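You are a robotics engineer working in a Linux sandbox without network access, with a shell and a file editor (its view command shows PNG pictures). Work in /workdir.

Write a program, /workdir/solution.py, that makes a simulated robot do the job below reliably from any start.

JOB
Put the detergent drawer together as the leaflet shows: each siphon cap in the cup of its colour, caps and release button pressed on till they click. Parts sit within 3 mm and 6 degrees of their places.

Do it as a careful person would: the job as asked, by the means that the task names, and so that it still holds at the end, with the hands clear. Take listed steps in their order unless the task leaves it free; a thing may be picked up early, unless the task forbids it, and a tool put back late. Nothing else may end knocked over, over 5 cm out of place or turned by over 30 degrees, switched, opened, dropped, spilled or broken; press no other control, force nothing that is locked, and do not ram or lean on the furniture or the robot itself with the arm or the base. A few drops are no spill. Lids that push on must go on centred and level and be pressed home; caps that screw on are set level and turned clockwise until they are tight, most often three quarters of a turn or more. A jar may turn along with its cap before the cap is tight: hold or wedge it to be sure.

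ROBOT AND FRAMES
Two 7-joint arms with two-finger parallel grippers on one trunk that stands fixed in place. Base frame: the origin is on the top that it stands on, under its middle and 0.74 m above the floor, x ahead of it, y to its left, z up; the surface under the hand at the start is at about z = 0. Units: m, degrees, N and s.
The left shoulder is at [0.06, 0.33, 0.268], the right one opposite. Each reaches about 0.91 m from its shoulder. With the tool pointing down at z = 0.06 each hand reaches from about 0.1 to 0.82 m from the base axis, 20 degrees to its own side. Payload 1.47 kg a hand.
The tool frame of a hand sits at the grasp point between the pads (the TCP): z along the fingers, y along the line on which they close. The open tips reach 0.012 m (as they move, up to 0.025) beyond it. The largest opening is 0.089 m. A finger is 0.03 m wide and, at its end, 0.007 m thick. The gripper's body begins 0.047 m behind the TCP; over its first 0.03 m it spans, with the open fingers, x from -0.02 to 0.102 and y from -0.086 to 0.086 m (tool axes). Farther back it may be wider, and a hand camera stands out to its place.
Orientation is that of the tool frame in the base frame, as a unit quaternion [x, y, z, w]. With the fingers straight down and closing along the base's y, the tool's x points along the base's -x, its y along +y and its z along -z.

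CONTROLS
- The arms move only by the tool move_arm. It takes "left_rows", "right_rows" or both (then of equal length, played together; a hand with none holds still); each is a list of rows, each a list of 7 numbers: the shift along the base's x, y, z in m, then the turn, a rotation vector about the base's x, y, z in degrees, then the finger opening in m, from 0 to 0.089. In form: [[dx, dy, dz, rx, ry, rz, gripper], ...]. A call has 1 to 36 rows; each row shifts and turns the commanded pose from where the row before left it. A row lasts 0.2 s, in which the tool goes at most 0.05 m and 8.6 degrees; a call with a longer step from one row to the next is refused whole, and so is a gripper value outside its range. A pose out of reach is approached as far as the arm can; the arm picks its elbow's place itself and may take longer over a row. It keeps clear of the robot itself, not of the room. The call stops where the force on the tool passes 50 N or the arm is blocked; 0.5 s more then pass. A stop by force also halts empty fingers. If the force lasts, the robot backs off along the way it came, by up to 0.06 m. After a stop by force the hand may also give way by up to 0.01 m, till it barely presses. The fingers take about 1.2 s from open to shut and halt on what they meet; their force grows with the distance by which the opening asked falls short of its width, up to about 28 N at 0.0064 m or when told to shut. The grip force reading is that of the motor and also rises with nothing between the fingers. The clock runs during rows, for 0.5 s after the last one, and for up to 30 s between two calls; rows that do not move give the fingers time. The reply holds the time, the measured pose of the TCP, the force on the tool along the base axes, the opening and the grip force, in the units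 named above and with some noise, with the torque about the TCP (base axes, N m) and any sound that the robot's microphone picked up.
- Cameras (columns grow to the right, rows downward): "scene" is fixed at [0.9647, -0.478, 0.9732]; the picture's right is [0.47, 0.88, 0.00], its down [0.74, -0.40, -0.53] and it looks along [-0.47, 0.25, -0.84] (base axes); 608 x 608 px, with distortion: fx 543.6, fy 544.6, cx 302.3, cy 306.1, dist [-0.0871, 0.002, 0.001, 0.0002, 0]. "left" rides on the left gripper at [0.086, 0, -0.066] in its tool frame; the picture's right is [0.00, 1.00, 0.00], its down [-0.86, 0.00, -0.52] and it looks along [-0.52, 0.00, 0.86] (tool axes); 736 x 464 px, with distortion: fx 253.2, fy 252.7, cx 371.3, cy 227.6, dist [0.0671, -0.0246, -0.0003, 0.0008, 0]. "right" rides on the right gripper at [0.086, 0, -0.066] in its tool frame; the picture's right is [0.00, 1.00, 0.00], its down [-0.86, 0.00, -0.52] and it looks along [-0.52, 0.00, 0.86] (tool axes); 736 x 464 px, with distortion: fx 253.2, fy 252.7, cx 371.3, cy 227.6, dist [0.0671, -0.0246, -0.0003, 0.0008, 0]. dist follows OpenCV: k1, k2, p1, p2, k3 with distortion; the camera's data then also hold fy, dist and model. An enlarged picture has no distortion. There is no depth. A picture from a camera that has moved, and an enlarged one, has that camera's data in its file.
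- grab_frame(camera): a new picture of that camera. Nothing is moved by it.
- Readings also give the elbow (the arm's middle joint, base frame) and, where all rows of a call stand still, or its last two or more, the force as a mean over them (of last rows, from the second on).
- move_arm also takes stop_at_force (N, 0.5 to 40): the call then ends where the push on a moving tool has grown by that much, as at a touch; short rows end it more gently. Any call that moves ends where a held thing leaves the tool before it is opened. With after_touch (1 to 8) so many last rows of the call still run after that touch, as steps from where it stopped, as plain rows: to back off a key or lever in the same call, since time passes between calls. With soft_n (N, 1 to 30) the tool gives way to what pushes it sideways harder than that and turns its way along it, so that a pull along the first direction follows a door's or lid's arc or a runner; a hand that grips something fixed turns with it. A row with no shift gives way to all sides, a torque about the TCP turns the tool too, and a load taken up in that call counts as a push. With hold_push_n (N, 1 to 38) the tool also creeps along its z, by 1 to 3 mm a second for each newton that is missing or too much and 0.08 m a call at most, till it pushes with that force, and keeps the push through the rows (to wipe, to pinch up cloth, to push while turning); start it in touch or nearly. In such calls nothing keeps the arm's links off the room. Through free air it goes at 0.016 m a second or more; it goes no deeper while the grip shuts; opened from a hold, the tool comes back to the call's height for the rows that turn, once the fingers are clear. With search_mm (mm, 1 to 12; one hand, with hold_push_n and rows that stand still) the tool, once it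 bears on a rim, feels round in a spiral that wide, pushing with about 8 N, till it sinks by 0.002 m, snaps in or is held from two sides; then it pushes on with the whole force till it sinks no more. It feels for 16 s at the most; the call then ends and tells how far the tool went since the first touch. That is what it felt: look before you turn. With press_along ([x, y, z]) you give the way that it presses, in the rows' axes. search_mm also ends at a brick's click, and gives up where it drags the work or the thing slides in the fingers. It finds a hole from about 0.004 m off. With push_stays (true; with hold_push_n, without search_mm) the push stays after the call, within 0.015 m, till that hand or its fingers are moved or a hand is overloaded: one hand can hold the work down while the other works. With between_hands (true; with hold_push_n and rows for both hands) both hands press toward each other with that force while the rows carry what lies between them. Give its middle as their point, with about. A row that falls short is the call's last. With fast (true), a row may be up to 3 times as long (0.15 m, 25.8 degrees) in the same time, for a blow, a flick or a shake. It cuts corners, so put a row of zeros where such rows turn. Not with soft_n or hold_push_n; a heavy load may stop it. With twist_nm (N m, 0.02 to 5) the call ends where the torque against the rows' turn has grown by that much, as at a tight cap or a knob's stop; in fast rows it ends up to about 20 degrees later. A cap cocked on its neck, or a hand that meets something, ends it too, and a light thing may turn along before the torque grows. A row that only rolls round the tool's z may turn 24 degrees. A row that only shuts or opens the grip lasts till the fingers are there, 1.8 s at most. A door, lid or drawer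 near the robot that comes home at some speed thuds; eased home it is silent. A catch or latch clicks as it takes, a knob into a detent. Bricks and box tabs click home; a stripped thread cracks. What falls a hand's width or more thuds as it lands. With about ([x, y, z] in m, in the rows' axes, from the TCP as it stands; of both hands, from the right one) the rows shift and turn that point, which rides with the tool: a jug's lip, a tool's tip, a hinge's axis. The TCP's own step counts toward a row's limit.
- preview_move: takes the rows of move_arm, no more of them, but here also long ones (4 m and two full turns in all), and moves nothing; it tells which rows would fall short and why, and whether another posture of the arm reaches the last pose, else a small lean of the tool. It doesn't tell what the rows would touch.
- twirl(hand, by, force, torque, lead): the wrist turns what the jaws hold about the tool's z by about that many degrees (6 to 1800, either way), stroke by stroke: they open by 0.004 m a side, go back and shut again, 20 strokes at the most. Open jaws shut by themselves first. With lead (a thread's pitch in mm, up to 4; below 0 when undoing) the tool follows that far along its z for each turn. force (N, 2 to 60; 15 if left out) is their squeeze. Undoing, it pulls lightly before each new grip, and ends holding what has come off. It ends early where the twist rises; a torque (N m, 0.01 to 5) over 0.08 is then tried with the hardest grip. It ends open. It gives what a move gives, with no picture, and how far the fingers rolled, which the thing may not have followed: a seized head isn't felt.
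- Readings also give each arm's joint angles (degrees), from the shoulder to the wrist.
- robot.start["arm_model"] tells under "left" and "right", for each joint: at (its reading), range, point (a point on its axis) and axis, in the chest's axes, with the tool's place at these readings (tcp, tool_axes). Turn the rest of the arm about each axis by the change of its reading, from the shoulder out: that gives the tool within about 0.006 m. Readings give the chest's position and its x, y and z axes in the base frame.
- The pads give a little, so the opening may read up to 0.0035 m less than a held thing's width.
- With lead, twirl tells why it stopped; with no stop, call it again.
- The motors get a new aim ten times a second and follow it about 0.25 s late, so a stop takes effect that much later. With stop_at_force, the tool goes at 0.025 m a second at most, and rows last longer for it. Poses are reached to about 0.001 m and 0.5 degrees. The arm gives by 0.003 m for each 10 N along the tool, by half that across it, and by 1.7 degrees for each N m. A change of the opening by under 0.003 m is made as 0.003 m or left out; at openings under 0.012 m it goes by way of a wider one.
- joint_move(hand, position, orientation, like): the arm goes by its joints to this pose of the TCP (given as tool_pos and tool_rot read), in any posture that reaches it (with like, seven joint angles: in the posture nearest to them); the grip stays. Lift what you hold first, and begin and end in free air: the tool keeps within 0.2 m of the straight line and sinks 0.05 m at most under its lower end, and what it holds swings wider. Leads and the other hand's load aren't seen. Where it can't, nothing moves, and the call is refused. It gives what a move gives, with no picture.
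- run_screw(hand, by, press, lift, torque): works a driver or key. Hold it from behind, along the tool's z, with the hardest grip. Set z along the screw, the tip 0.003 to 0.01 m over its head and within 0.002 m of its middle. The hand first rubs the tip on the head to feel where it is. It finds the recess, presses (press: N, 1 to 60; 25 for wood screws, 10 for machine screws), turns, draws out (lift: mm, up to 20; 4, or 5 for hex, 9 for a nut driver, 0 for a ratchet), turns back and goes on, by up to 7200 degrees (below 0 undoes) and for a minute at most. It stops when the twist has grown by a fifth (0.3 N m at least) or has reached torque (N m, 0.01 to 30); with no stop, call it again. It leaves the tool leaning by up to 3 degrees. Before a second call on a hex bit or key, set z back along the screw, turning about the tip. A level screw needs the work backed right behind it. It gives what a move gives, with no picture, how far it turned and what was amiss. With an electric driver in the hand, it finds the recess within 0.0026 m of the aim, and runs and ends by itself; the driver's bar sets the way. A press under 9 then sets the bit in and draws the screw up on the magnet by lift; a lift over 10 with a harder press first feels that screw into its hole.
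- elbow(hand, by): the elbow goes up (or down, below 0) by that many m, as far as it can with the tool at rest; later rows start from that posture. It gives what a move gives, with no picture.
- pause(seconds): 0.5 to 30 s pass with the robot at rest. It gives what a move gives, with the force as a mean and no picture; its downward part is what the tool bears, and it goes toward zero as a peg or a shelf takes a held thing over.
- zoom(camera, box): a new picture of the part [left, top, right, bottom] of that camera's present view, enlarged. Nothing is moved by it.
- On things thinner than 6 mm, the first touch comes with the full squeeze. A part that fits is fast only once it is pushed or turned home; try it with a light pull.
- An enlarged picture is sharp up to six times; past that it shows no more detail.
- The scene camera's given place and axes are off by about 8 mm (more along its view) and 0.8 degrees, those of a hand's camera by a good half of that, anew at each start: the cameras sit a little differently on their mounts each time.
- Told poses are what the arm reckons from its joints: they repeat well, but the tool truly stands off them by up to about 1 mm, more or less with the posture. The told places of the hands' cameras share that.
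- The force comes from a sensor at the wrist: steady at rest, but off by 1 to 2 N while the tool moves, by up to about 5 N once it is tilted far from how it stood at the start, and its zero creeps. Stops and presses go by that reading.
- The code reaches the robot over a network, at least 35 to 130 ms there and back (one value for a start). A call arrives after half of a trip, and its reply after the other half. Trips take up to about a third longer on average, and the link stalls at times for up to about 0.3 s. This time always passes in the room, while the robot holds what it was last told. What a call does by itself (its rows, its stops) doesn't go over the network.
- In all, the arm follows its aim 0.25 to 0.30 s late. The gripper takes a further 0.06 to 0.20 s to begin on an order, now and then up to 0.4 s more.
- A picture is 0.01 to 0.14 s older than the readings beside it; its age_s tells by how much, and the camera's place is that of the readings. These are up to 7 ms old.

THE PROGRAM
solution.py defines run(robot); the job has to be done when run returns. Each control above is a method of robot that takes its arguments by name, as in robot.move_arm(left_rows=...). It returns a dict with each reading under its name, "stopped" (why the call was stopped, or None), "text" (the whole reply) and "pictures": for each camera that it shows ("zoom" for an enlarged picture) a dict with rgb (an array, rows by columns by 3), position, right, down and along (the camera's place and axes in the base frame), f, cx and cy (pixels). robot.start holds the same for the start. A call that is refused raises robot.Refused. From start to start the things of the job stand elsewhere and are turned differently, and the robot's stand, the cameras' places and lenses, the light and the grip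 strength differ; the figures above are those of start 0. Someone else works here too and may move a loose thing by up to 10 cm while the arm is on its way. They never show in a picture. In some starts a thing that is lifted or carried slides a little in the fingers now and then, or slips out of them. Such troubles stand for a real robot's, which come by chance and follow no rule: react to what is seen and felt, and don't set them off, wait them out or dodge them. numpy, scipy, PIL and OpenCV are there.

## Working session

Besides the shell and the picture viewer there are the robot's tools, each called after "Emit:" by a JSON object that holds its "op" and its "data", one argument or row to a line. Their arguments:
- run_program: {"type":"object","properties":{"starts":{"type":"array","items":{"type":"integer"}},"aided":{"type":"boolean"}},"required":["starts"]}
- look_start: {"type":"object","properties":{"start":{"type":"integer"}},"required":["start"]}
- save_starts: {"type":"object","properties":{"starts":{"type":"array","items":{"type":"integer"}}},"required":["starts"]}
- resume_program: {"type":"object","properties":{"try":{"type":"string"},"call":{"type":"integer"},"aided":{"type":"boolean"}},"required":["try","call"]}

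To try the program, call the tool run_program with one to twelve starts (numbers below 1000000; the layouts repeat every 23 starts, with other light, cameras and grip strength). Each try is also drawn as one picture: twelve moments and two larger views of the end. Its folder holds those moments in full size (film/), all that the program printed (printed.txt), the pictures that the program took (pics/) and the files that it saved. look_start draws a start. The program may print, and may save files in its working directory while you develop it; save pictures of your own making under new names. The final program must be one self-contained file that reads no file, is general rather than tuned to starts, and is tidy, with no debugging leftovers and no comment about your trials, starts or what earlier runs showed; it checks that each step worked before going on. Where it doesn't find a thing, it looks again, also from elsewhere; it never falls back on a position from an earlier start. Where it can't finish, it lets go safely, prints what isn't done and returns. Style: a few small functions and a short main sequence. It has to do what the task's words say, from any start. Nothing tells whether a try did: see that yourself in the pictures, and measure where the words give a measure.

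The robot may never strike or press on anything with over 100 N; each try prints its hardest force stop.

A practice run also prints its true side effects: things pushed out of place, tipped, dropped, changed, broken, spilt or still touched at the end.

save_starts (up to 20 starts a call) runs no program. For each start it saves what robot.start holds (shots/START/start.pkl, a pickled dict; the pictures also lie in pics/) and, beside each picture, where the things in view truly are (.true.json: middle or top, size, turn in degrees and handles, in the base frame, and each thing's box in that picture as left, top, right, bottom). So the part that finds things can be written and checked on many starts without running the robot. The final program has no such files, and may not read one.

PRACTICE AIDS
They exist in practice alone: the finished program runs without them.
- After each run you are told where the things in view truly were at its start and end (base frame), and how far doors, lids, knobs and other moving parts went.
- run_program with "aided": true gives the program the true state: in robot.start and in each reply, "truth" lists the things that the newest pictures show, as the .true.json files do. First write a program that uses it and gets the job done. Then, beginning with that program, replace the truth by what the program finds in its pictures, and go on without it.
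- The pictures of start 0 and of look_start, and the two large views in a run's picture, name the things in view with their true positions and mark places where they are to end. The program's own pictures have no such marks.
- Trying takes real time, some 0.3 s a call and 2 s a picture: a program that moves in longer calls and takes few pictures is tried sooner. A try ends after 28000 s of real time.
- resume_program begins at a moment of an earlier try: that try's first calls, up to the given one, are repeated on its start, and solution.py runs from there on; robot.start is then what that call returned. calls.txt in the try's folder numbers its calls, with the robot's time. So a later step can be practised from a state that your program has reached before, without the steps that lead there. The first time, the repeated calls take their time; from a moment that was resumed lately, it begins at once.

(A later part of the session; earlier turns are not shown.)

```bash
cd /workdir && cat src/tail.py tmp/sub.py tmp/common.py tmp/mock.py tmp/p1.py tmp/all.sh; ls tmp | head -100; ls runs
```

```text
# ================================================================ DEV
import pickle, sys, os, traceback, re
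np.set_printoptions(precision=1, suppress=True, linewidth=220)
_LOG = open('log.txt', 'w'); _S = dict(call=0, clock=0, pic=0, truth={}, views={}, fits=[], bench=None)
def log(*a): _print(f"[{_S['call']:4d} {_S['clock']:6.1f}]", *a, file=_LOG, flush=True)
_print = print
def print(*a): log('PRINT', *a); _print(f"[{_S['call']}]", *a)
_NAMES = {'detergent drawer':'drawer','drawer divider':'divider','liquid flap':'flap','softener cup':'blue cup','bleach cup':'green cup','cup cover':'cover','drawer front':'front','blue siphon cap':'blue cap','green siphon cap':'green cap','release button':'button','leaflet':'leaflet','slotted block':'block'}
class _Proxy:
    def __init__(s, r): s.r, s.start, s.Refused = r, r.start, r.Refused
    def __getattr__(s, name):
        def call(**k):
            _S['call'] += 1
            try: out = getattr(s.r, name)(**k)
            except s.Refused as e:
                log(name, 'REFUSED', e); raise
            _S['clock'] = out.get('clock', _S['clock'])
            if name in ('zoom', 'grab_frame'):
                _S['pic'] += 1
                _S['truth'] = {}
                tr = out.get('truth') or []
                for t in (tr.get('things', []) if isinstance(tr, dict) else tr): _S['truth'][_NAMES.get(t['name'], t['name'])] = t
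                log(' zoom', k['camera'], 'pic', _S['pic'], np.round(k['box']).astype(int))
            elif name != 'preview_move':
                h = k.get('hand') or ('left' if 'left_rows' in k else 'right')
                what = ''
                if name == 'move_arm':
                    rows = np.array(k[h + '_rows']); what = f"n{len(rows)} d{rows[:, :3].sum(0) * 1000} r{rows[:, 3:6].sum(0)} o{rows[-1, 6] * 1000:.1f} " + ' '.join(f'{a}={b}' for a, b in k.items() if 'rows' not in a)
                else: what = f"dq{abs(np.array(out[h + '_joint angles']) - k['like']).max():.1f} q{np.round(out[h + '_joint angles']).astype(int)}" if 'like' in k else str(k)
                extra = [l for l in out['text'].split('\n') if l.strip() and not re.match(r'\s*(clock|left_|right_|chest)', l)]
                log(' ' + name, h[0], what, '-> p', np.array(out[h + '_tool_pos']) * 1000, 'F', np.array(out[h + '_wrist_force']), f"w{out[h + '_gripper_width'] * 1000:.1f} g{out[h + '_grip_force']}", ' / '.join(extra)[:330])
            return out
        return call
_vinit = View.__init__
def _v(s, picture, *a):
    _vinit(s, picture, *a); s.n = _S['pic']; s.call = _S['call']; s.truth = _S['truth']
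View.__init__ = _v
_fit = fit
def fit(view, thing, T, spread, others=(), axes=np.eye(3)):
    out = _fit(view, thing, T, spread, others, axes)
    if view.n not in _S['views']: _S['views'][view.n] = dict(T=view.T, told=view.told, f=view.focal, mid=view.middle, cast=view.cast, clear=np.packbits(view.clear), size=view.size, call=view.call, truth=view.truth)
    _S['fits'].append(dict(pic=view.n, name=thing.name, T0=T, spread=spread, axes=axes, others={o.name: o.T for o in others}, own=thing.T, riders=[r.name for r in thing.riders], out=tuple(out), rec=_S.get('rec')))
    if not _S.get('rec'): _say('fit', view, thing, out, T)
    return out
def _say(tag, view, thing, out, T=None):
    t = view.truth.get(thing.name); s = ''
    if T is not None: d = difference(T, out.T); s += f' d{thing.centre(out.T) - thing.centre(T)} r{d[1]}'
    if t: s += f" ERR{thing.centre(out.T) - 1000 * np.array(t['centre'])} yaw{t['yaw']} tilt{t['tilt']}"
    log(f'   {tag} {thing.name} q{out.quality:.2f} e{out.evidence:.0f} c{thing.centre(out.T)} yaw{np.degrees(np.arctan2(out.T[1, 0], out.T[0, 0])):.1f} z{np.round(out.T[:3, 2], 2).tolist()}' + s)
_rec = recognise
def recognise(view, thing, *a):
    _S['rec'] = True
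    try: out = _rec(view, thing, *a)
    finally: _S['rec'] = False
    if out: _say('rec', view, thing, out[0]); log('      rivals', [(round(float(f.evidence)), round(float(thing.apart(f.T, out[0].T)))) for f in out[1:6] if np.isfinite(f.evidence)])
    else: log('   rec', thing.name, 'nothing')
    return out
def _wrap(owner, name):
    f = owner[name] if isinstance(owner, dict) else getattr(owner, name)
    def g(*a, **k):
        log(name.upper(), *[x.name if isinstance(x, Thing) else [t.name for t in x] if isinstance(x, list) and x and isinstance(x[0], Thing) else np.round(x, 1) for x in a if isinstance(x, (Thing, int, float)) or isinstance(x, np.ndarray) and x.size <= 3 or isinstance(x, list) and x and isinstance(x[0], Thing)])
        if name == 'fit_part':
            b = a[0]; r = b.robot; ov = b.overview; b.robot = b.arm.robot = b.idle.robot = None; b.overview = []
            pickle.dump(dict(bench=_state(b), part=a[1].name), open(f"state_{_S['call']}.pkl", 'wb')); b.robot = b.arm.robot = b.idle.robot = r; b.overview = ov
        out = f(*a, **k)
        if name == 'calibrate': log('  mount', *[np.round(v, 2).tolist() for v in difference(np.eye(4), a[0].arm.mount)], a[0].drawer.T[:3, 3])
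        if name in ('misfit', 'press'): log('  ->', out)
        if name == 'fence': log('  ->', a[0].leaflet[:3, 3], np.degrees(np.arctan2(a[0].leaflet[1, 0], a[0].leaflet[0, 0])))
        return out
    owner.__setitem__(name, g) if isinstance(owner, dict) else setattr(owner, name, g)
def _state(b):
    simple = lambda o: {k: v for k, v in vars(o).items() if k in ('T', 'known', 'bias', 'mount', 'cast', 'opening', 'room', 'lens', 'leaflet', 'table', 'spread', 'scene_box')}
    return dict(side=b.arm.side, bench=simple(b), arm=simple(b.arm), idle=simple(b.idle), things={t.name: (simple(t), [r.name for r in t.riders]) for t in b.things})
for _n in ('survey', 'park', 'calibrate', 'identify', 'look_round', 'look', 'face', 'fence', 'measure_leaflet'):
    if hasattr(Bench, _n): _wrap(Bench, _n)
for _n in ('approach', 'pick_up', 'set_down', 'line_up', 'insert', 'press', 'misfit', 'fit_part', 'recover'):
    if _n in globals(): _wrap(globals(), _n)
_run = run
def run(robot):
    try:
        if os.path.exists('/workdir/tmp/resume.py'): exec(open('/workdir/tmp/resume.py').read(), globals()); _resume(_Proxy(robot))
        else: _run(_Proxy(robot))
    except Exception: log(traceback.format_exc()); _print(traceback.format_exc()[-600:])
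    finally: pickle.dump(dict(views=_S['views'], fits=_S['fits']), open('fits.pkl', 'wb')); _print('clock', _S['clock'], 'calls', _S['call'], 'pics', _S['pic'])
def sub(f,a,b):
    s=open(f).read(); assert s.count(a)==1,(f,a,s.count(a)); open(f,'w').write(s.replace(a,b))
def between(f,a,b,new):
    s=open(f).read(); i=s.index(a); j=s.index(b,i+1) if b else len(s); open(f,'w').write(s[:i]+new+s[j:])
A,B,C,D,E,F,TL=['/workdir/src/'+n+'.py' for n in('a_base','b_robot','c_vision','d_scene','e_plan','f_job','tail')]
import sys,pickle,glob,time,os; sys.path[:0]=['/workdir','/workdir/tmp']
import sol
from sol import *; from layouts import things; from mont import mont
np.set_printoptions(precision=2,suppress=True,linewidth=200)
NAMES={'detergent drawer':'drawer','drawer divider':'divider','liquid flap':'flap','softener cup':'blue cup','bleach cup':'green cup','cup cover':'cover','drawer front':'front','blue siphon cap':'blue cap','green siphon cap':'green cap','release button':'button','leaflet':'leaflet','slotted block':'block'}
def allparts():
    d=make_drawer(); return {p.name:p for p in make_parts(d)+[d,make_block()]}
def true_pose(n,t,P):
    c=np.array(t['centre'])*1000;R=pose(turn=t['yaw']*Z)
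    if n=='leaflet': return pose(c*[1,1,0])@R@pose(-98*Y)
    if n=='flap': R=R@pose(turn=90*Z)
    if t['tilt']>45: R=R@pose(turn=180*Z)@pose(turn=90*Y)
    return pose(c)@R@pose(-P[n].middle)
def truth(i,P):
    out={}
    for k in (i%23,i%23+23,i%23+46):
        try: T=things(k)
        except FileNotFoundError: continue
        for n,t in T.items(): out[NAMES[n]]=true_pose(NAMES[n],t,P)
    if i%23==6: out['button']=true_pose('button',dict(centre=[.082,.614,.009],yaw=150,tilt=90),P)
    return out
def overlay(v,thing,T,im=None,col=(255,0,255),others=()):
    im=np.ascontiguousarray(v.rgb.astype('u1')) if im is None else im
    e=Edges(v,thing,T,others)
    for p in e.pixels: cv2.circle(im,tuple(np.int32(p*8)),6,col,-1,cv2.LINE_AA,3)
    return im
def robot_screens(read,cam=None):
    out=[];ball=unit(np.vstack([CORNERS,np.eye(3),-np.eye(3)]))*1.2
    B=[b for r,p in MAST for b in beads(r,p)]
    for h in('left','right'):
        sk=Skeleton(h);F=sk.frames(read[h+'_joint angles']);B+=list(np.c_[sk.balls(F)[0],sk.radii])
        out+=[carry(F[0,8],corners(b[None]+[[0,0,0],[3,3,3]])) for b in hand_boxes(89,89)[:None if h!=cam else -4]]
    return out+[np.array(b[:3])+(b[3]+6)*ball for b in B]
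def survey(f):
    P=pickle.load(open(f,'rb'));V=[]
    for p in P: v=View(p,np.eye(4),0);v.leave_out(robot_screens(p['read'],p['cam']));v.cam=p['cam'];v.pic=p;V.append(v)
    for c in('left','right','scene'):
        k=colour_cast([v for v in V if v.cam==c])
        for v in V:
            if v.cam==c: v.cast=k
    return V
FILES=[f for f in sorted(glob.glob('runs/0[01]*/pics.pkl')) if f[5:8] in('009','010')]
COL={'table':(120,80,40),'white':(255,255,255),'blue':(0,0,255),'green':(0,200,0),'red':(255,0,0),'orange':(255,140,0)}
def classes(v):
    im=np.zeros(v.rgb.shape,'u1')
    for c,k in COL.items(): im[v.shows(c)>.5]=k
    im[~v.clear]=im[~v.clear]//3+np.array([60,0,60],'u1');return im
from common import *
sol.time=type('t',(),{'sleep':staticmethod(lambda s:None)})
class Mock:
    class Refused(Exception): pass
    def __init__(s,i):
        s.start=pickle.load(open(f'shots/{i}/start.pkl','rb'));s.sk={h:Skeleton(h) for h in('left','right')}
        s.q={h:np.array(s.start[h+'_joint angles']) for h in s.sk};s.w={h:89 for h in s.sk};s.clock=0;s.hold=0;s.jm=0
    def reply(s):
        r={'stopped':None,'text':''}
        for h in s.sk:
            T=s.sk[h].frames(s.q[h])[0,8]
            r[h+'_tool_pos']=T[:3,3]/1000;r[h+'_tool_rot']=Rotation.from_matrix(T[:3,:3]).as_quat();r[h+'_joint angles']=s.q[h];r[h+'_gripper_width']=s.w[h]/1000
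        return r
    def move_arm(s,**k):
        for h in s.sk:
            if h+'_rows' not in k: continue
            T=s.sk[h].frames(s.q[h])[0,8]
            assert 1<=len(k[h+'_rows'])<=36
            for r in k[h+'_rows']:
                r=np.array(r);assert norm(r[:3])<=.05 and (norm(r[3:6])<=8.6 or norm(r[:5])==0 and abs(r[5])<24),r
                T=moved(T,1000*r[:3],r[3:6],T[:3,3]);q,ok=s.sk[h].solve(T[None],s.q[h][None],6);s.q[h]=q[0]
                if not ok[0]: print('   !! row short',h,T[:3,3],q[0])
                s.w[h]=max(r[6]*1000,s.hold)
            n=len(k[h+'_rows'])
        s.clock+=.2*n+.6
        return s.reply()
    def joint_move(s,hand,position,orientation,like):
        s.clock+=1+abs(np.array(like)-s.q[hand]).max()/52;s.q[hand]=np.array(like);s.jm+=1;return s.reply()
def lean(T): return round(float(np.degrees(np.arccos(np.clip(-T[2,2],-1,1)))))
class MB(Bench):
    def view(s,points=None,arm=None): s.robot.clock+=.3;return None
    def look(s,t): pass
    def track(s,t,view=None,spread=None): return True
    def track_load(s,v): pass
TABLES=pickle.load(open('tmp/tables.pkl','rb'))
def setup(i,rng=None):
    R=Mock(i);b=MB(R);P={t.name:t for t in b.things};tr=truth(i,P)
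    for n,t in P.items():
        if n in tr: t.seen_at(tr[n])
    b.leaflet=tr['leaflet'];b.table=TABLES.get(i%23) or (pose(b.leaflet[:3,3],np.round(difference(np.eye(4),b.leaflet)[1]/45)*45),as_boxes([(-720,720,-530,310,0,0)]));b.fence()
    divider, flap = b.parts[:2]
    b.block.seen_at(flap.T @ pose([0, 22 * np.sign(carry(inv(flap.T), divider.centre())[0, 1]), -8]))
    for a in (b.arm,b.idle): a.move(raised(a.T,450-a.T[2,3]))
    spots=np.array([[*t.centre(),1] for t in b.parts if t.colour!='white'])
    if spots[:,1].sum()<0: b.arm,b.idle=b.idle,b.arm
    b.park(spots)
    return R,b,P
def why(arm,T,boxes,rise):
    print('tool',T[:3,3],'x',T[:3,0],'z',T[:3,2],'r',norm(T[:2,3]-arm.base[:2]).round())
    q,ok=arm.postures(raised(T,rise)[None],arm.q)
    for k in range(len(q)):
        qq=q[k:k+1];out=f' {int(ok[k])} {qq[0].round()}'
        for sh in(1,.5,0):
            qq,o=arm.solve(raised(T,rise*sh)[None],qq,4);arm.clearance(qq,boxes);out+=f' | {int(o[0])} sl{np.minimum(qq-JOINT_LOW,JOINT_HIGH-qq).min():.0f} {arm.gaps[:,0].clip(max=99).astype(int)}'
        print(out)
from mock import *
for i in eval(sys.argv[1]):
    try: R,b,P=setup(i)
    except Setback as e: print("== FAIL setup",i,e);continue
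    arm=b.arm;print('== layout',i,arm.side,'drawer',b.drawer.T[:2,3],'idle',b.idle.T[:3,3],b.idle.q)
    for part in b.parts:
        t0=time.process_time();c0=R.clock;j0=R.jm;log=[]
        try:
            pl=Planner(b,part)
            for k in range(5):
                number,tool=approach(b,pl);w=pl.grasps.width[number]
                arm.open_to(w+PLAY);arm.move(tool);R.hold=w;arm.open_to(0);arm.load,arm.grip=part,inv(pl.grasps.tool[number]);arm.rise()
                log.append(f'pick w{w:.0f} lean{lean(tool)} c{pl.grasps.cost[number]:.1f} on{pl.onward[number]:.1f}')
                seating=pl.best_seating() if pl.direct[number]<pl.onward[number]+.5 else None
                if seating:
                    insert(b,part,*seating);log.append(f'seat h{seating[1]} lean{lean(arm.T)}');R.hold=0;part.T=part.twin(part.home(),part.T)
                    if part.clicks: press(b,pl,40)
                    break
                set_down(b,pl,number);R.hold=0;part.T=raised(part.T,2);log.append(f'down lean{lean(arm.T)} {part.centre()[:2].round()}')
        except Setback as e:
            log.append('FAIL '+str(e));arm.load=None;R.hold=0;part.T=part.home()
        print(f'  {part.name:10s} cpu{time.process_time()-t0:5.1f} t{R.clock-c0:4.0f} jm{R.jm-j0}',' | '.join(log))
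cd /workdir
timeout 570 python3 tmp/p1.py "[0,1,2,3,4,5,6,7,8,9,10]" > tmp/o1.txt 2>&1 &
timeout 570 python3 tmp/p1.py "[11,12,36,14,15,16,17,18,19,20,21,22]" > tmp/o2.txt 2>&1; wait; cat tmp/o1.txt tmp/o2.txt | sed 's/ drawer.*idle.*//' | cut -c1-200 | grep -E "==|FAIL|down.*down.*down|!!|Error|line|(cup|cover|front|flap|divider).*down"
__pycache__
all.sh
armfit.py
cm.py
col.py
common.py
dims.py
dims2.py
dims3.py
drviews.pkl
grid.py
kin.py
kin0.py
layouts.png
layouts.py
links.txt
log.txt
m0.png
m1.png
m2.png
m3.png
mock.py
mont.py
n1.py
o1.txt
o2.txt
p1.py
p2.py
p3.py
p4.py
p5.py
sub.py
survey_script.py
t1.py
t2.py
t3.py
t4.py
tables.pkl
v.png
v1.png
v2.png
vcore.py
w1.py
w2.py
003_start9
004_start9
005_start0
006_start9
008_start9
009_start0
009_start3
009_start6
010_start1
010_start10
010_start12
010_start14
010_start15
010_start19
010_start2
010_start21
010_start4
010_start5
010_start7
010_start8
011_start9
012_start9
013_start9
014_start0
015_start12
```

View /workdir/start0/pics/000_scene.png

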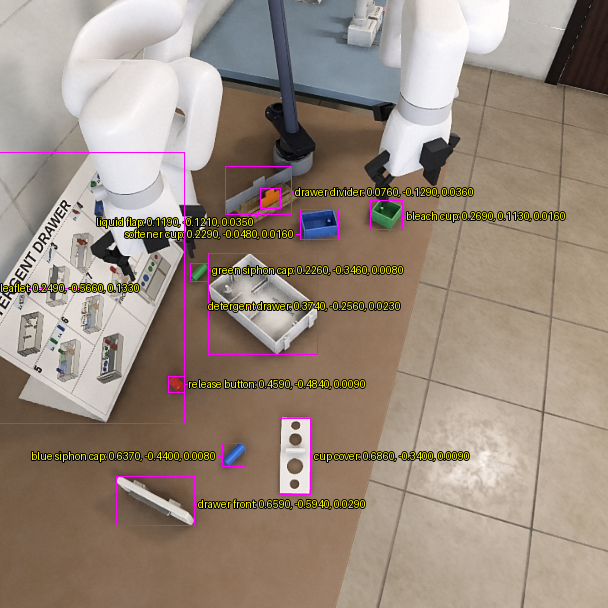

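```bash
cd /workdir && ls runs/013_start9 runs/013_start9/film; sed 's/ left joints allow[^/]*\///; s/ right joints allow.*\]//' runs/013_start9/log.txt | grep -v " zoom \|rivals" | cut -c1-210 | sed -n '95,260p'
```

```text
runs/013_start9:
calls.txt
film
film.png
fits.pkl
log.txt
pics
printed.txt
solution.py
state_122.pkl
state_157.pkl
state_192.pkl
state_57.pkl

runs/013_start9/film:
00_0s.png
01_24s.png
02_40s.png
03_68s.png
04_95s.png
05_113s.png
06_145s.png
07_171s.png
08_213s.png
09_263s.png
10_314s.png
11_385s.png
[  57   88.1] PICK_UP
[  57   88.1] APPROACH
[  58   93.1]  joint_move r dq1.1 q[ 25 -21  -1 126   0  75 -88] -> p [ 396.4 -180.3  299.4] F [ 0.  -0.1 -0.3] w88.9 g0.0 
[  59   94.8]  joint_move r dq0.3 q[ -2  26   0  98   0  56 -46] -> p [ 636.1 -345.5  135. ] F [-0.1  0.   0.3] w88.9 g0.1 
[  59   94.8] LOOK divider
[  59   94.8] IDENTIFY ['divider'] [ 637.4 -345.7   35.6]
[  60   94.8]    rec divider q0.99 e423 c[ 637.8 -346.    35.2] yaw134.6 z[0.0, 0.0, 1.0] ERR[ 0.8 -0.  -0.8] yaw-45.0 tilt0
[  61   97.3]  move_arm r n1 d[0. 0. 0.] r[-0.  0.  0.] o40.0  -> p [ 635.8 -345.7  135.4] F [0.  0.4 0.1] w40.2 g0.1
[  62   98.5]  move_arm r n3 d[  0.2   0.2 -40.1] r[ 0.  -0.  -0.1] o40.0  -> p [ 636.1 -345.7   95.6] F [0.1 0.4 0.2] w40.2 g0.1
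[  63   98.5]    fit divider q0.96 e392 c[ 637.7 -346.1   34.9] yaw134.6 z[0.0, 0.0, 1.0] d[-0.1 -0.1 -0.3] r[-0.1  0.   0. ] ERR[ 0.7 -0.1 -1.1] yaw-45.0 tilt0
[  64   99.4]  move_arm r n1 d[-0.1 -0.  -0.2] r[-0.1 -0.1  0. ] o40.0  -> p [ 635.9 -345.7   95.1] F [0.2 0.2 0.1] w40.2 g0.2
[  65  101.0]  move_arm r n5 d[  0.1  -0.  -20.3] r[-0.1  0.  -0.1] o40.0 stop_at_force=5 -> p [ 635.9 -345.9   74.3] F [0.2 0.1 0.2] w40.2 g0.0
[  66  102.4]  move_arm r n1 d[0. 0. 0.] r[0. 0. 0.] o0.0  -> p [ 636.  -345.9   74.5] F [0.3 0.3 0.6] w32.0 g28.1
[  67  103.6]  move_arm r n3 d[ 0.  0. 20.] r[0. 0. 0.] o0.0  -> p [ 635.6 -344.7   93.7] F [ 0.1  0.4 -0.5] w32.0 g28.0
[  68  105.0]  move_arm r n4 d[ 0.   0.  64.4] r[0. 0. 0.] o0.0  -> p [ 635.5 -345.3  158.9] F [ 0.4  0.2 -0.4] w32.0 g28.5
[  69  105.0]    fit divider q0.88 e388 c[ 637.8 -345.3  119.3] yaw134.5 z[0.01, 0.0, 1.0] d[ 0.5 -0.   0.3] r[ 0.   0.1 -0.1] ERR[ 1.8 -0.3 -0.7] yaw-45.0 tilt0
[  69  105.0] INSERT divider
[  70  107.2]  joint_move r dq0.5 q[  7 -35   0 160   0  55 -39] -> p [ 332.4 -297.1  157.5] F [ 0.   0.3 -0.3] w32.0 g27.7 
[  70  107.2] LINE_UP divider 47
[  71  107.2]    fit drawer q0.91 e1369 c[ 332.8 -294.8   22.6] yaw-44.1 z[-0.0, -0.0, 1.0] d[ 0.1 -0.3 -0.4] r[ 0.  -0.1  0. ] ERR[ 0.8 -0.8 -0.4] yaw-43.0 tilt0
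[  72  107.2]    fit divider q0.89 e325 c[ 335.2 -298.   117.9] yaw136.0 z[0.0, -0.0, 1.0] d[-0.  -0.3 -0.2] r[ 0.2 -0.1  0.1] ERR[ 1.2 -1.  -1.1] yaw-43.0 tilt0
[  73  109.0]  move_arm r n3 d[  0.1   0.7 -39.3] r[ 0.  -0.1 -0.1] o0.0  -> p [ 332.4 -297.1  118.3] F [ 0.   0.1 -0.5] w32.0 g27.8
[  74  109.0]    fit drawer q0.90 e1304 c[ 332.8 -294.5   22.4] yaw-44.1 z[-0.0, -0.0, 1.0] d[-0.   0.3 -0.2] r[ 0.  -0.1  0. ] ERR[ 0.8 -0.5 -0.6] yaw-43.0 tilt0
[  75  109.0]    fit divider q0.93 e423 c[ 334.5 -297.5   74.6] yaw135.6 z[0.01, 0.0, 1.0] d[-0.1 -0.  -4.1] r[-0.2  0.2 -0.4] ERR[ 1.5 -0.5 -1.4] yaw-44.0 tilt0
[  76  110.1]  move_arm r n1 d[0.5 0.3 3.9] r[ 0.3 -0.4  0.3] o0.0  -> p [ 333.5 -296.3  122.8] F [ 0.   0.  -0.8] w32.0 g27.7
[  77  110.1]    fit drawer q0.91 e1336 c[ 332.7 -294.6   22.4] yaw-44.0 z[-0.0, -0.0, 1.0] d[-0.1 -0.1 -0.1] r[-0. -0.  0.] ERR[ 0.7 -0.6 -0.6] yaw-43.0 tilt0
[  78  110.1]    fit divider q0.92 e429 c[ 336.3 -296.7   79. ] yaw135.5 z[-0.0, -0.01, 1.0] d[ 0.2 -0.2  0. ] r[ 0.2  0.1 -0.2] ERR[ 1.3 -0.7 -1. ] yaw-44.0 tilt1
[  79  111.2]  move_arm r n1 d[-1.1 -0.1 -0.6] r[-0.3  0.1  0.5] o0.0  -> p [ 332.3 -296.3  121.5] F [ 0.2  0.4 -0.5] w32.0 g28.0
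[  80  111.2]    fit drawer q0.91 e1332 c[ 332.8 -294.5   22.5] yaw-44.0 z[-0.0, -0.0, 1.0] d[0.1 0.1 0.2] r[-0.  -0.1 -0. ] ERR[ 0.8 -0.5 -0.5] yaw-43.0 tilt0
[  81  111.2]    fit divider q0.94 e455 c[ 335.4 -296.7   77.9] yaw135.9 z[-0.0, -0.01, 1.0] d[ 0.  -0.  -0.1] r[ 0. -0. -0.] ERR[ 1.4 -0.7 -1.1] yaw-43.0 tilt1
[  82  112.4]  move_arm r n1 d[-0.1  0.   0.6] r[-0.4  0.   0. ] o0.0  -> p [ 332.3 -296.6  122.7] F [ 0.3  0.2 -0.6] w32.0 g28.2
[  83  113.2]  move_arm r n1 d[-0.1  0.3 -0.6] r[ 0.1  0.1 -0.1] o0.0  -> p [ 331.8 -296.5  121.3] F [ 0.   0.1 -0.3] w32.0 g27.3
[  84  115.7]  move_arm r n9 d[  0.4   0.2 -10.2] r[ 0.1  0.1 -0.1] o0.0 stop_at_force=5 -> p [ 332.8 -296.6  115.8] F [ 0.1  0.4 -0.3] w32.0 g27.6 / stopped in row 9 (right hand): the force on the tool changed
[  85  116.5]  move_arm r n1 d[0.  0.  6.3] r[0. 0. 0.] o0.0  -> p [ 332.3 -296.3  122.2] F [ 0.4  0.3 -0.4] w32.0 g28.0
[  85  116.5] LINE_UP divider 47
[  86  116.5]    fit drawer q0.90 e1323 c[ 332.7 -294.1   22.5] yaw-43.9 z[-0.0, -0.0, 1.0] d[-0.1  0.4 -0. ] r[-0.  -0.   0.2] ERR[ 0.7 -0.1 -0.5] yaw-43.0 tilt0
[  87  116.5]    fit divider q0.91 e405 c[ 334.2 -296.8   78.8] yaw136.1 z[0.02, -0.01, 1.0] d[-0.5  0.2  0.3] r[0.5 1.2 0.1] ERR[ 1.2 -0.8 -1.2] yaw-43.0 tilt1
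[  88  117.6]  move_arm r n1 d[-0.1  0.8 -0.3] r[-0.7 -1.5  0.1] o0.0  -> p [ 332.1 -295.3  121.8] F [ 0.4  0.4 -0.5] w32.0 g27.5
[  89  117.6]    fit drawer q0.91 e1382 c[ 333.  -294.    22.3] yaw-43.9 z[-0.0, -0.0, 1.0] d[ 0.3  0.1 -0.2] r[ 0. -0.  0.] ERR[ 1.  -0.  -0.7] yaw-43.0 tilt0
[  90  117.6]    fit divider q0.85 e352 c[ 335.5 -296.2   78.3] yaw135.9 z[-0.01, -0.0, 1.0] d[ 0.2 -0.1  0. ] r[ 0.2  0.1 -0.1] ERR[ 1.5 -1.2 -0.7] yaw-43.0 tilt1
[  91  118.7]  move_arm r n1 d[ 0.  -0.2 -0. ] r[-0.2  0.1  0.2] o0.0  -> p [ 332.2 -295.3  121.9] F [ 0.4  0.3 -0.6] w32.0 g28.1
[  92  118.7]    fit drawer q0.90 e1335 c[ 333.  -294.    22.3] yaw-43.9 z[-0.0, -0.0, 1.0] d[ 0.   0.  -0.1] r[ 0. -0.  0.] ERR[ 1.   0.  -0.7] yaw-43.0 tilt0
[  93  118.7]    fit divider q0.87 e376 c[ 335.8 -296.1   78.4] yaw135.9 z[-0.0, -0.01, 1.0] d[ 0.1 -0.1  0. ] r[ 0.1  0.1 -0.1] ERR[ 1.8 -1.1 -0.6] yaw-43.0 tilt1
[  94  119.8]  move_arm r n1 d[-0.3 -0.1 -0.1] r[-0.2 -0.   0.3] o0.0  -> p [ 332.1 -295.1  121.8] F [-0.1  0.3 -0.6] w32.0 g27.9
[  95  119.8]    fit drawer q0.91 e1336 c[ 333.  -294.4   22.3] yaw-43.9 z[-0.0, -0.0, 1.0] d[ 0.  -0.4  0.1] r[-0.  0. -0.] ERR[ 1.  -0.4 -0.7] yaw-43.0 tilt0
[  96  119.8]    fit divider q0.84 e347 c[ 335.6 -296.8   78.4] yaw136.4 z[-0.0, 0.01, 1.0] d[-0.   0.1 -0.1] r[-0.1 -0.   0. ] ERR[ 1.6 -1.8 -0.6] yaw-43.0 tilt1
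[  97  121.0]  move_arm r n1 d[-0.1 -0.4 -0. ] r[ 0.4 -0.  -0.3] o0.0  -> p [ 331.9 -296.4  121.6] F [ 0.3  0.6 -0.7] w32.0 g27.8
[  98  121.8]  move_arm r n1 d[0.1 0.9 0.2] r[-0.1  0.1  0.2] o0.0  -> p [ 332.1 -295.4  122.6] F [ 0.2  0.2 -0.5] w32.0 g28.3
[  99  124.0]  move_arm r n10 d[ -0.1  -0.1 -11.8] r[-0.1  0.2  0.1] o0.0 stop_at_force=5 -> p [ 332.3 -295.2  116.5] F [ 0.2  0.5 -0.4] w32.0 g27.7 / stopped in row 8 (right hand): the force on the tool change
[ 100  124.8]  move_arm r n1 d[0.  0.  5.3] r[0. 0. 0.] o0.0  -> p [ 331.6 -295.3  121.8] F [-0.1  0.6 -0.5] w32.0 g27.7
[ 100  124.8] LINE_UP divider 47
[ 101  124.8]    fit drawer q0.92 e1369 c[ 333.  -294.2   22.4] yaw-43.9 z[-0.0, -0.0, 1.0] d[-0.1  0.2  0. ] r[0. 0. 0.] ERR[ 1.  -0.2 -0.6] yaw-43.0 tilt0
[ 102  124.8]    fit divider q0.86 e364 c[ 334.6 -296.2   78.5] yaw136.7 z[0.01, -0.0, 1.0] d[-0.2  0.1  0.1] r[0.1 0.2 0.1] ERR[ 1.6 -1.2 -0.5] yaw-42.0 tilt0
[ 103  125.9]  move_arm r n1 d[ 0.3 -0.3 -0.1] r[-0.2 -0.8 -0.5] o0.0  -> p [ 331.9 -295.1  121.8] F [ 0.3  0.5 -0.7] w32.0 g27.8
[ 104  125.9]    fit drawer q0.90 e1316 c[ 333.  -294.4   22.5] yaw-43.9 z[-0.0, -0.0, 1.0] d[ 0.  -0.2  0.1] r[ 0.  0. -0.] ERR[ 1.  -0.4 -0.5] yaw-43.0 tilt0
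[ 105  125.9]    fit divider q0.88 e389 c[ 335.5 -296.9   78.4] yaw135.8 z[-0.01, 0.0, 1.0] d[ 0.1 -0.1 -0. ] r[ 0.1  0.  -0.1] ERR[ 1.5 -1.9 -0.6] yaw-43.0 tilt1
[ 106  127.0]  move_arm r n1 d[ 0.2 -0.2  0.1] r[0.4 0.4 0.2] o0.0  -> p [ 332.8 -295.3  121.6] F [-0.1  0.6 -0.2] w32.0 g28.0
[ 107  127.0]    fit drawer q0.92 e1388 c[ 333.  -294.1   22.3] yaw-43.9 z[-0.0, -0.0, 1.0] d[-0.   0.3 -0.1] r[-0. -0.  0.] ERR[ 1.  -0.1 -0.7] yaw-43.0 tilt0
[ 108  127.0]    fit divider q0.84 e343 c[ 336.3 -296.5   78.1] yaw135.8 z[-0.0, -0.01, 1.0] d[ 0.  -0.   0.1] r[ 0.   0.1 -0. ] ERR[ 2.3 -1.5 -0.9] yaw-43.0 tilt1
[ 109  128.2]  move_arm r n1 d[-0.9  0.   0.2] r[-0.2 -0.2  0.3] o0.0  -> p [ 331.7 -296.2  121.6] F [ 0.1  0.4 -0.6] w32.0 g27.3
[ 110  128.2]    fit drawer q0.91 e1351 c[ 333.1 -294.1   22.5] yaw-43.9 z[-0.0, -0.0, 1.0] d[0.1 0.  0.1] r[-0.  0.  0.] ERR[ 1.1 -0.1 -0.5] yaw-43.0 tilt0
[ 111  128.2]    fit divider q0.81 e316 c[ 335.3 -297.2   78.2] yaw136.3 z[-0.0, -0.01, 1.0] d[ 0.   0.1 -0.1] r[ 0.  -0.1  0. ] ERR[ 2.3 -1.2 -0.8] yaw-43.0 tilt1
[ 112  129.3]  move_arm r n1 d[0.3 0.8 0.3] r[-0.2 -0.  -0.2] o0.0  -> p [ 331.3 -295.   122.5] F [ 0.   0.6 -0.5] w32.0 g28.2
[ 113  130.1]  move_arm r n1 d[ 1.1  0.1 -0.6] r[ 0.3  0.5 -0.2] o0.0  -> p [ 332.6 -295.1  121.4] F [ 0.4  0.2 -0.9] w32.0 g27.8
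[ 114  132.5]  move_arm r n9 d[ -0.2   0.2 -10.5] r[-0.3 -0.3 -0.1] o0.0 stop_at_force=5 -> p [ 332.8 -295.1  111.1] F [ 0.   0.3 -0.2] w32.0 g27.5
[ 115  136.3]  move_arm r n16 d[ -0.4   0.2 -36.2] r[ 0.  -0.2  0.2] o0.0 stop_at_force=7 -> p [ 333.1 -295.    75.2] F [ 0.3 -0.8  2.7] w32.0 g27.6
[ 116  137.9]  move_arm r n1 d[0. 0. 0.] r[0. 0. 0.] o40.0  -> p [ 332.9 -295.    73.7] F [0.2 0.3 0. ] w40.2 g0.1
[ 117  139.1]  move_arm r n3 d[ 0.  0. 20.] r[0. 0. 0.] o40.0  -> p [ 332.5 -294.9   94.5] F [ 0.3  0.5 -0.5] w40.2 g0.0
[ 118  140.0]  move_arm r n2 d[ 0.   0.  20.8] r[0. 0. 0.] o40.0  -> p [ 332.4 -294.9  114.7] F [ 0.4  0.5 -0.8] w40.2 g0.0
[ 118  140.0] MISFIT divider
[ 119  140.0]    fit drawer q0.89 e1439 c[ 334.  -293.1   22.5] yaw-43.7 z[-0.0, -0.0, 1.0] d[0.8 1.1 0. ] r[-0.   0.1  0.2] ERR[ 2.  -0.1 -0.5] yaw-43.0 tilt0
[ 120  140.0]    fit divider q0.76 e258 c[ 336.3 -295.1   31.4] yaw136.2 z[0.0, -0.0, 1.0] d[-0.3  0.9 -0.4] r[0.  0.3 0.1] ERR[ 1.3 -0.1 -0.6] yaw-43.0 tilt0
[ 120  140.0]   -> 0.9095118917624838
[ 120  140.0] MISFIT divider
[ 121  140.0]    fit drawer q0.90 e1453 c[ 333.9 -293.1   22.4] yaw-43.7 z[0.0, -0.0, 1.0] d[-0.1 -0.1 -0.1] r[ 0.   0.1 -0. ] ERR[ 1.9 -0.1 -0.6] yaw-43.0 tilt0
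[ 122  140.0]    fit divider q0.81 e315 c[ 336.4 -295.1   31.4] yaw136.1 z[0.0, -0.01, 1.0] d[ 0.  0. -0.] r[ 0.  0. -0.] ERR[ 1.4 -0.1 -0.6] yaw-43.0 tilt0
[ 122  140.0]   -> 0.9489589990334797
[ 122  140.0] FIT_PART flap
[ 122  140.0] PICK_UP
[ 122  140.0] APPROACH
[ 123  144.6]  joint_move r dq0.8 q[ -4  20  -1 108   1  52 -51] -> p [ 603.8 -375.5  135.7] F [ 0.2  0.3 -0.2] w40.2 g0.0 
[ 124  146.3]  move_arm r n1 d[0. 0. 0.] r[0. 0. 0.] o70.0  -> p [ 603.7 -375.9  135.4] F [ 0.4  0.5 -0.1] w69.8 g0.0
[ 124  146.3] LOOK flap
[ 124  146.3] IDENTIFY ['flap'] [ 606.7 -375.9   34.7]
[ 125  146.3]    rec flap q0.91 e128 c[ 606.5 -377.6   34. ] yaw134.5 z[0.0, -0.0, 1.0] ERR[ 0.5 -0.6 -1. ] yaw45.0 tilt0
[ 126  147.9]  move_arm r n1 d[0. 0. 0.] r[ 0.  0. -0.] o32.0  -> p [ 603.7 -375.9  135.3] F [ 0.4  0.4 -0.1] w32.0 g0.1
[ 127  149.1]  move_arm r n3 d[  1.1  -1.5 -41.5] r[-1.2  0.7 -0.2] o32.0  -> p [ 605.1 -377.6   94. ] F [ 0.1  0.7 -0.1] w32.0 g0.0
[ 128  149.1]    fit flap q0.81 e102 c[ 606.8 -377.6   33.6] yaw134.6 z[0.0, -0.0, 1.0] d[ 0.3 -0.1 -0.4] r[-0.   0.   0.1] ERR[ 0.8 -0.6 -1.4] yaw45.0 tilt0
[ 129  150.0]  move_arm r n1 d[-0.1  0.1 -0.5] r[-0.1 -0.1  0.3] o32.0  -> p [ 604.8 -377.9   93.8] F [ 0.1  0.6 -0.2] w32.0 g0.1
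[ 130  151.4]  move_arm r n4 d[  0.2   0.4 -17. ] r[-0.1  0.1  0.2] o32.0 stop_at_force=5 -> p [ 604.9 -377.    75.8] F [ 0.3  0.6 -0.2] w32.0 g0.0
[ 131  152.6]  move_arm r n1 d[0. 0. 0.] r[0. 0. 0.] o0.0  -> p [ 604.9 -377.1   75.9] F [0.4 0.5 0.1] w24.2 g28.1
[ 132  153.8]  move_arm r n3 d[ 0.  0. 20.] r[0. 0. 0.] o0.0  -> p [ 605.  -377.1   96. ] F [ 0.2  0.2 -0.4] w24.2 g28.2
[ 133  155.2]  move_arm r n4 d[ 0.   0.  64.3] r[0. 0. 0.] o0.0  -> p [ 605.2 -377.3  160.2] F [ 0.3  0.2 -0.4] w24.2 g27.8
[ 134  155.2]    fit flap q0.86 e129 c[ 607.  -377.5  118.6] yaw134.6 z[0.01, 0.01, 1.0] d[0.5 0.1 1.2] r[ 0.   0.4 -0.2] ERR[ 1.  -0.5 -1.4] yaw45.0 tilt0
[ 134  155.2] INSERT flap
[ 135  158.4]  joint_move r dq1.6 q[-31 -37  28 158  20  57  25] -> p [ 343.6 -343.7  158.9] F [0.3 0.7 0. ] w24.2 g27.6 
[ 135  158.4] LINE_UP flap 47
[ 136  158.4]    fit drawer q0.85 e1121 c[ 333.9 -292.8   22.7] yaw-43.8 z[-0.0, -0.0, 1.0] d[0.1 0.3 0.3] r[-0.  -0.  -0.1] ERR[ 1.9  0.2 -0.3] yaw-43.0 tilt0
[ 137  158.4]    fit flap q0.80 e108 c[ 346.1 -345.   111.5] yaw46.0 z[-0.01, 0.0, 1.0] d[ 0.3 -0.6 -5.6] r[-0.5 -0.3 -0.2] ERR[ 1.1 -0.  -0.5] yaw-43.0 tilt1
[ 138  160.3]  move_arm r n3 d[ -0.8   0.6 -33.9] r[0.3 0.4 0.3] o0.0  -> p [ 342.9 -342.3  125. ] F [ 0.6  0.4 -0.2] w24.2 g27.8
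[ 139  160.3]    fit drawer q0.87 e1151 c[ 334.1 -293.    23. ] yaw-43.8 z[-0.0, -0.0, 1.0] d[ 0.2 -0.2  0.3] r[-0. -0.  0.] ERR[ 2.1 -0.  -0. ] yaw-43.0 tilt0
[ 140  160.3]    fit flap q0.88 e137 c[ 344.7 -343.7   77.4] yaw45.8 z[-0.0, 0.0, 1.0] d[-0.2  0.1 -0.3] r[-0.1 -0.1 -0.2] ERR[ 0.7 -0.7 -0.6] yaw-43.0 tilt1
[ 141  162.2]  move_arm r n1 d[ 0.5 -0.9  0.5] r[0.3 0.1 0.5] o0.0  -> p [ 342.7 -343.8  125.1] F [ 0.4  0.1 -0.1] w24.2 g28.2
[ 142  162.2]    fit drawer q0.86 e1140 c[ 334.1 -293.1   22.8] yaw-43.7 z[0.0, -0.0, 1.0] d[-0.  -0.1 -0.2] r[-0.  0.  0.] ERR[ 2.1 -0.1 -0.2] yaw-43.0 tilt0
[ 143  162.2]    fit flap q0.87 e135 c[ 344.  -344.9   77. ] yaw46.6 z[0.01, -0.0, 1.0] d[-0.1  0.  -0.1] r[-0.1  0.   0.1] ERR[ 1.   0.1 -1. ] yaw-43.0 tilt0
[ 144  163.3]  move_arm r n1 d[0.8 0.5 0.7] r[-0.1 -0.3 -0.4] o0.0  -> p [ 343.4 -342.9  125.8] F [ 0.4  0.5 -0.4] w24.2 g28.2
[ 145  163.3]    fit drawer q0.86 e1125 c[ 334.1 -293.    22.8] yaw-43.8 z[0.0, -0.0, 1.0] d[0.1 0.2 0.1] r[-0. -0. -0.] ERR[ 2.1  0.  -0.2] yaw-43.0 tilt0
[ 146  163.3]    fit flap q0.85 e127 c[ 345.4 -343.8   78. ] yaw46.0 z[-0.01, -0.0, 1.0] d[-0.1  0.1 -0.1] r[ 0.1 -0.2 -0.1] ERR[ 0.4  0.2 -1. ] yaw-43.0 tilt0
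[ 147  164.5]  move_arm r n1 d[ 0.1 -0.4 -0.1] r[-0.2  0.3  0.3] o0.0  -> p [ 343.4 -343.9  126.1] F [ 0.   0.3 -0.5] w24.2 g28.1
[ 148  165.3]  move_arm r n1 d[ 0.1  0.6 -0.4] r[ 0.3  0.3 -0.3] o0.0  -> p [ 343.9 -343.1  125.1] F [ 0.3  0.4 -0.3] w24.2 g27.7
[ 149  167.7]  move_arm r n9 d[ -0.4  -0.2 -10.4] r[-0.3 -0.   0.1] o0.0 stop_at_force=5 -> p [ 343.4 -343.2  114.3] F [0.6 0.1 0.1] w24.2 g27.6
[ 150  171.3]  move_arm r n15 d[  0.1  -0.1 -35.6] r[ 0.2 -0.2  0.1] o0.0 stop_at_force=7 -> p [ 343.6 -342.9   78.4] F [ 0.   0.4 -0.1] w24.2 g27.9
[ 151  172.2]  move_arm r n1 d[0. 0. 0.] r[0. 0. 0.] o32.2  -> p [ 343.4 -342.8   78.3] F [0.4 0.2 0.2] w32.0 g0.1
[ 152  173.4]  move_arm r n3 d[ 0.  0. 20.] r[0. 0. 0.] o32.2  -> p [ 343.5 -343.    98.9] F [ 0.   0.3 -0.5] w32.0 g0.1
[ 153  174.2]  move_arm r n1 d[ 0.   0.  15.7] r[0. 0. 0.] o32.2  -> p [ 343.5 -343.2  114.5] F [ 0.7  0.3 -0.3] w32.0 g0.1
[ 153  174.2] MISFIT flap
[ 154  174.2]    fit drawer q0.83 e1045 c[ 334.2 -293.1   22.8] yaw-43.7 z[-0.0, -0.0, 1.0] d[ 0.1 -0.2 -0. ] r[ 0.  -0.   0.1] ERR[ 2.2 -0.1 -0.2] yaw-43.0 tilt0
[ 155  174.2]    fit flap q0.87 e106 c[ 345.2 -344.3   30. ] yaw47.1 z[0.01, 0.01, 1.0] d[ 0.1 -0.6 -0.6] r[-1.   0.3  0.5] ERR[ 0.2 -0.3 -1. ] yaw-43.0 tilt0
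[ 155  174.2]   -> 1.5213633946548322
[ 155  174.2] MISFIT flap
[ 156  174.2]    fit drawer q0.82 e1002 c[ 334.3 -293.2   22.8] yaw-43.7 z[-0.0, -0.0, 1.0] d[ 0. -0. -0.] r[ 0. -0.  0.] ERR[ 2.3 -0.2 -0.2] yaw-43.0 tilt0
[ 157  174.2]    fit flap q0.86 e107 c[ 345.6 -344.3   30.4] yaw46.5 z[0.0, 0.0, 1.0] d[0.4 0.  0.4] r[ 0.6 -0.4 -0.5] ERR[ 0.6 -0.3 -0.6] yaw-43.0 tilt0
[ 157  174.2]   -> 0.6737205748239681
[ 157  174.2] FIT_PART blue cup
[ 157  174.2] PICK_UP
[ 157  174.2] APPROACH
[ 158  178.8]  joint_move r dq1.7 q[-16   7   2 125   0  48 -91] -> p [ 516.6 -444.   134.9] F [0.6 0.5 0. ] w32.0 g0.1 
[ 159  180.6]  move_arm r n1 d[0. 0. 0.] r[0. 0. 0.] o70.0  -> p [ 516.4 -443.9  135. ] F [0.6 0.6 0. ] w69.8 g0.0
[ 159  180.6] LOOK blue cup
[ 159  180.6] IDENTIFY ['blue cup'] [ 481.3 -436.3   16.2]
[ 160  180.6]    rec blue cup q0.94 e476 c[ 482.2 -437.6   15.7] yaw-12.5 z[-0.0, 0.0, 1.0] ERR[ 1.2  0.4 -0.3] yaw-12.0 tilt0
[ 161  182.9]  move_arm r n1 d[0. 0. 0.] r[ 0. -0.  0.] o11.0  -> p [ 516.5 -443.8  134.9] F [0.6 0.6 0. ] w10.9 g0.1
[ 162  184.3]  move_arm r n4 d[  1.6  -1.8 -69.7] r[ 0.  -0.2 -0. ] o11.0  -> p [ 517.8 -446.3   65.3] F [ 0.6  0.3 -0.1] w10.9 g0.2
[ 163  184.3]    fit blue cup q0.99 e509 c[ 482.5 -437.5   15.6] yaw-12.4 z[0.0, 0.0, 1.0] d[ 0.3  0.2 -0.2] r[-0.1  0.1  0.1] ERR[ 1.5  0.5 -0.4] yaw-12.0 tilt0
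[ 164  185.3]  move_arm r n1 d[ 0.5  0.7 -0.1] r[-0.   0.2  0.3] o11.0  -> p [ 518.8 -444.7   64.7] F [ 0.4  0.6 -0.1] w10.9 g0.1
[ 165  186.9]  move_arm r n5 d[ -0.5  -0.9 -20.9] r[0.  0.4 0.1] o11.0 stop_at_force=5 -> p [ 517.7 -445.8   44.3] F [0.4 0.5 0. ] w10.9 g0.0
[ 166  188.1]  move_arm r n1 d[0. 0. 0.] r[0. 0. 0.] o0.0  -> p [ 517.8 -445.8   44.2] F [0.5 0.5 0.1] w2.7 g24.6
[ 167  189.3]  move_arm r n3 d[ 0.  0. 20.] r[0. 0. 0.] o0.0  -> p [ 517.6 -445.8   64.1] F [ 0.2  0.6 -0.2] w2.7 g25.0
[ 168  190.7]  move_arm r n4 d[ 0.   0.  70.2] r[0. 0. 0.] o0.0  -> p [ 517.9 -445.5  135.1] F [ 0.2  0.8 -0.3] w2.7 g24.9
[ 169  190.7]    fit blue cup q0.99 e439 c[ 482.3 -437.5  106.6] yaw-12.7 z[0.0, 0.0, 1.0] d[ 0.4  0.4 -1. ] r[-0.1 -0.1 -0.5] ERR[ 1.3  0.5 -0.4] yaw-12.0 tilt0
[ 169  190.7] INSERT blue cup
[ 170  193.5]  joint_move r dq1.0 q[  0 -28  13 159   8  48 -41] -> p [ 348.7 -267.   134.7] F [ 0.7  0.2 -0.5] w2.7 g25.1 
[ 170  193.5] LINE_UP blue cup 47
[ 171  193.5]    fit drawer q0.87 e1080 c[ 333.6 -293.1   22.6] yaw-43.6 z[0.0, -0.0, 1.0] d[-0.7  0.  -0.2] r[-0.1  0.   0.1] ERR[ 1.6 -0.1 -0.4] yaw-43.0 tilt0
[ 172  193.5]    fit blue cup q0.86 e241 c[ 323.7 -240.5  105.7] yaw-43.5 z[-0.01, 0.0, 1.0] d[0.4 0.  0.2] r[-0.2 -0.3  0.2] ERR[ 2.7 -0.5 -0.3] yaw-43.0 tilt1
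[ 173  195.2]  move_arm r n3 d[ -1.8  -0.7 -39.4] r[ 0.1  0.4 -0.1] o0.0  -> p [ 347.6 -267.2   95.3] F [ 0.3  0.4 -0.6] w2.7 g25.1
[ 174  195.2]    fit drawer q0.85 e952 c[ 333.7 -293.1   22.6] yaw-43.6 z[-0.0, -0.0, 1.0] d[ 0.1 -0.   0. ] r[ 0. -0.  0.] ERR[ 1.7 -0.1 -0.4] yaw-43.0 tilt0
[ 175  195.2]    fit blue cup q0.85 e263 c[ 322.  -241.    67.1] yaw-43.6 z[-0.0, -0.0, 1.0] d[ 0.1 -0.  -0. ] r[ 0.2  0.  -0.2] ERR[ 2.  -0.   0.1] yaw-43.0 tilt0
[ 176  196.4]  move_arm r n1 d[-0.2  0.1 -0.3] r[-0.2  0.   0. ] o0.0  -> p [ 347.4 -267.3   95.5] F [ 0.3  0.5 -0.5] w2.7 g24.7
[ 177  196.4]    fit drawer q0.83 e880 c[ 333.6 -293.    22.6] yaw-43.6 z[-0.0, -0.0, 1.0] d[-0.1  0.1  0. ] r[-0.  0.  0.] ERR[ 1.6 -0.  -0.4] yaw-43.0 tilt0
[ 178  196.4]    fit blue cup q0.83 e248 c[ 322.1 -241.1   67.2] yaw-43.6 z[-0.0, -0.0, 1.0] d[-0.1  0.  -0.1] r[ 0.  0. -0.] ERR[ 2.1 -0.1  0.2] yaw-43.0 tilt0
[ 179  197.5]  move_arm r n1 d[-0.3  0.2 -0.4] r[-0.2  0.   0.1] o0.0  -> p [ 346.4 -267.3   94.2] F [ 0.4  0.5 -0.1] w2.7 g25.2
[ 180  197.5]    fit drawer q0.83 e904 c[ 333.5 -293.    22.6] yaw-43.6 z[-0.0, 0.0, 1.0] d[-0.1  0.   0. ] r[-0. -0.  0.] ERR[ 1.5  0.  -0.4] yaw-43.0 tilt0
[ 181  197.5]    fit blue cup q0.85 e259 c[ 321.1 -241.    65.7] yaw-43.7 z[-0.0, 0.0, 1.0] d[0.1 0.  0.1] r[ 0.  -0.1 -0. ] ERR[ 2.1  0.  -0.3] yaw-43.0 tilt0
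[ 182  198.6]  move_arm r n1 d[ 0.6 -0.1  0.8] r[0.3 0.  0.1] o0.0  -> p [ 347.4 -267.6   95.2] F [ 0.3  0.3 -0.4] w2.7 g24.8
[ 183  199.4]  move_arm r n1 d[-0.4  0.2 -0.2] r[-0.3 -0.3  0.1] o0.0  -> p [ 346.5 -267.5   95.2] F [ 0.4  0.2 -0.2] w2.7 g24.7
[ 184  202.0]  move_arm r n10 d[  0.5   0.1 -11.2] r[ 0.3  0.2 -0.1] o0.0 stop_at_force=5 -> p [ 346.4 -267.6   84.4] F [ 0.3  0.4 -0.1] w2.7 g25.5
[ 185  205.8]  move_arm r n16 d[  0.6   0.2 -36.4] r[-0.2  0.1 -0.1] o0.0 stop_at_force=7 -> p [ 347.2 -267.4   48.3] F [-0.3  0.4  2. ] w2.7 g24.9
[ 186  206.8]  move_arm r n1 d[0. 0. 0.] r[0. 0. 0.] o10.7  -> p [ 346.7 -267.3   47.8] F [0.3 0.7 0. ] w10.9 g0.1
[ 187  207.8]  move_arm r n2 d[ 0.  0. 20.] r[0. 0. 0.] o10.7  -> p [ 346.1 -267.5   67.3] F [ 0.6  0.3 -0.2] w10.9 g0.1
[ 188  209.0]  move_arm r n3 d[ 0.   0.  48.1] r[0. 0. 0.] o10.7  -> p [ 346.4 -267.6  116. ] F [-0.1  0.4 -0.2] w10.9 g0.1
[ 188  209.0] MISFIT blue cup
[ 189  209.0]    fit drawer q0.86 e1166 c[ 333.  -292.7   22.5] yaw-43.6 z[0.0, -0.0, 1.0] d[-0.5  0.2 -0.1] r[ 0.  0. -0.] ERR[ 1.   0.3 -0.5] yaw-43.0 tilt0
[ 190  209.0]    fit blue cup q0.80 e230 c[ 321.2 -240.9   19.7] yaw-44.0 z[-0.0, -0.01, 1.0] d[-0.5 -0.1 -0.5] r[ 0.5 -0.5 -0.5] ERR[ 1.2  0.1 -0.3] yaw-43.0 tilt0
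[ 190  209.0]   -> 0.9152962132845744
[ 190  209.0] MISFIT blue cup
```

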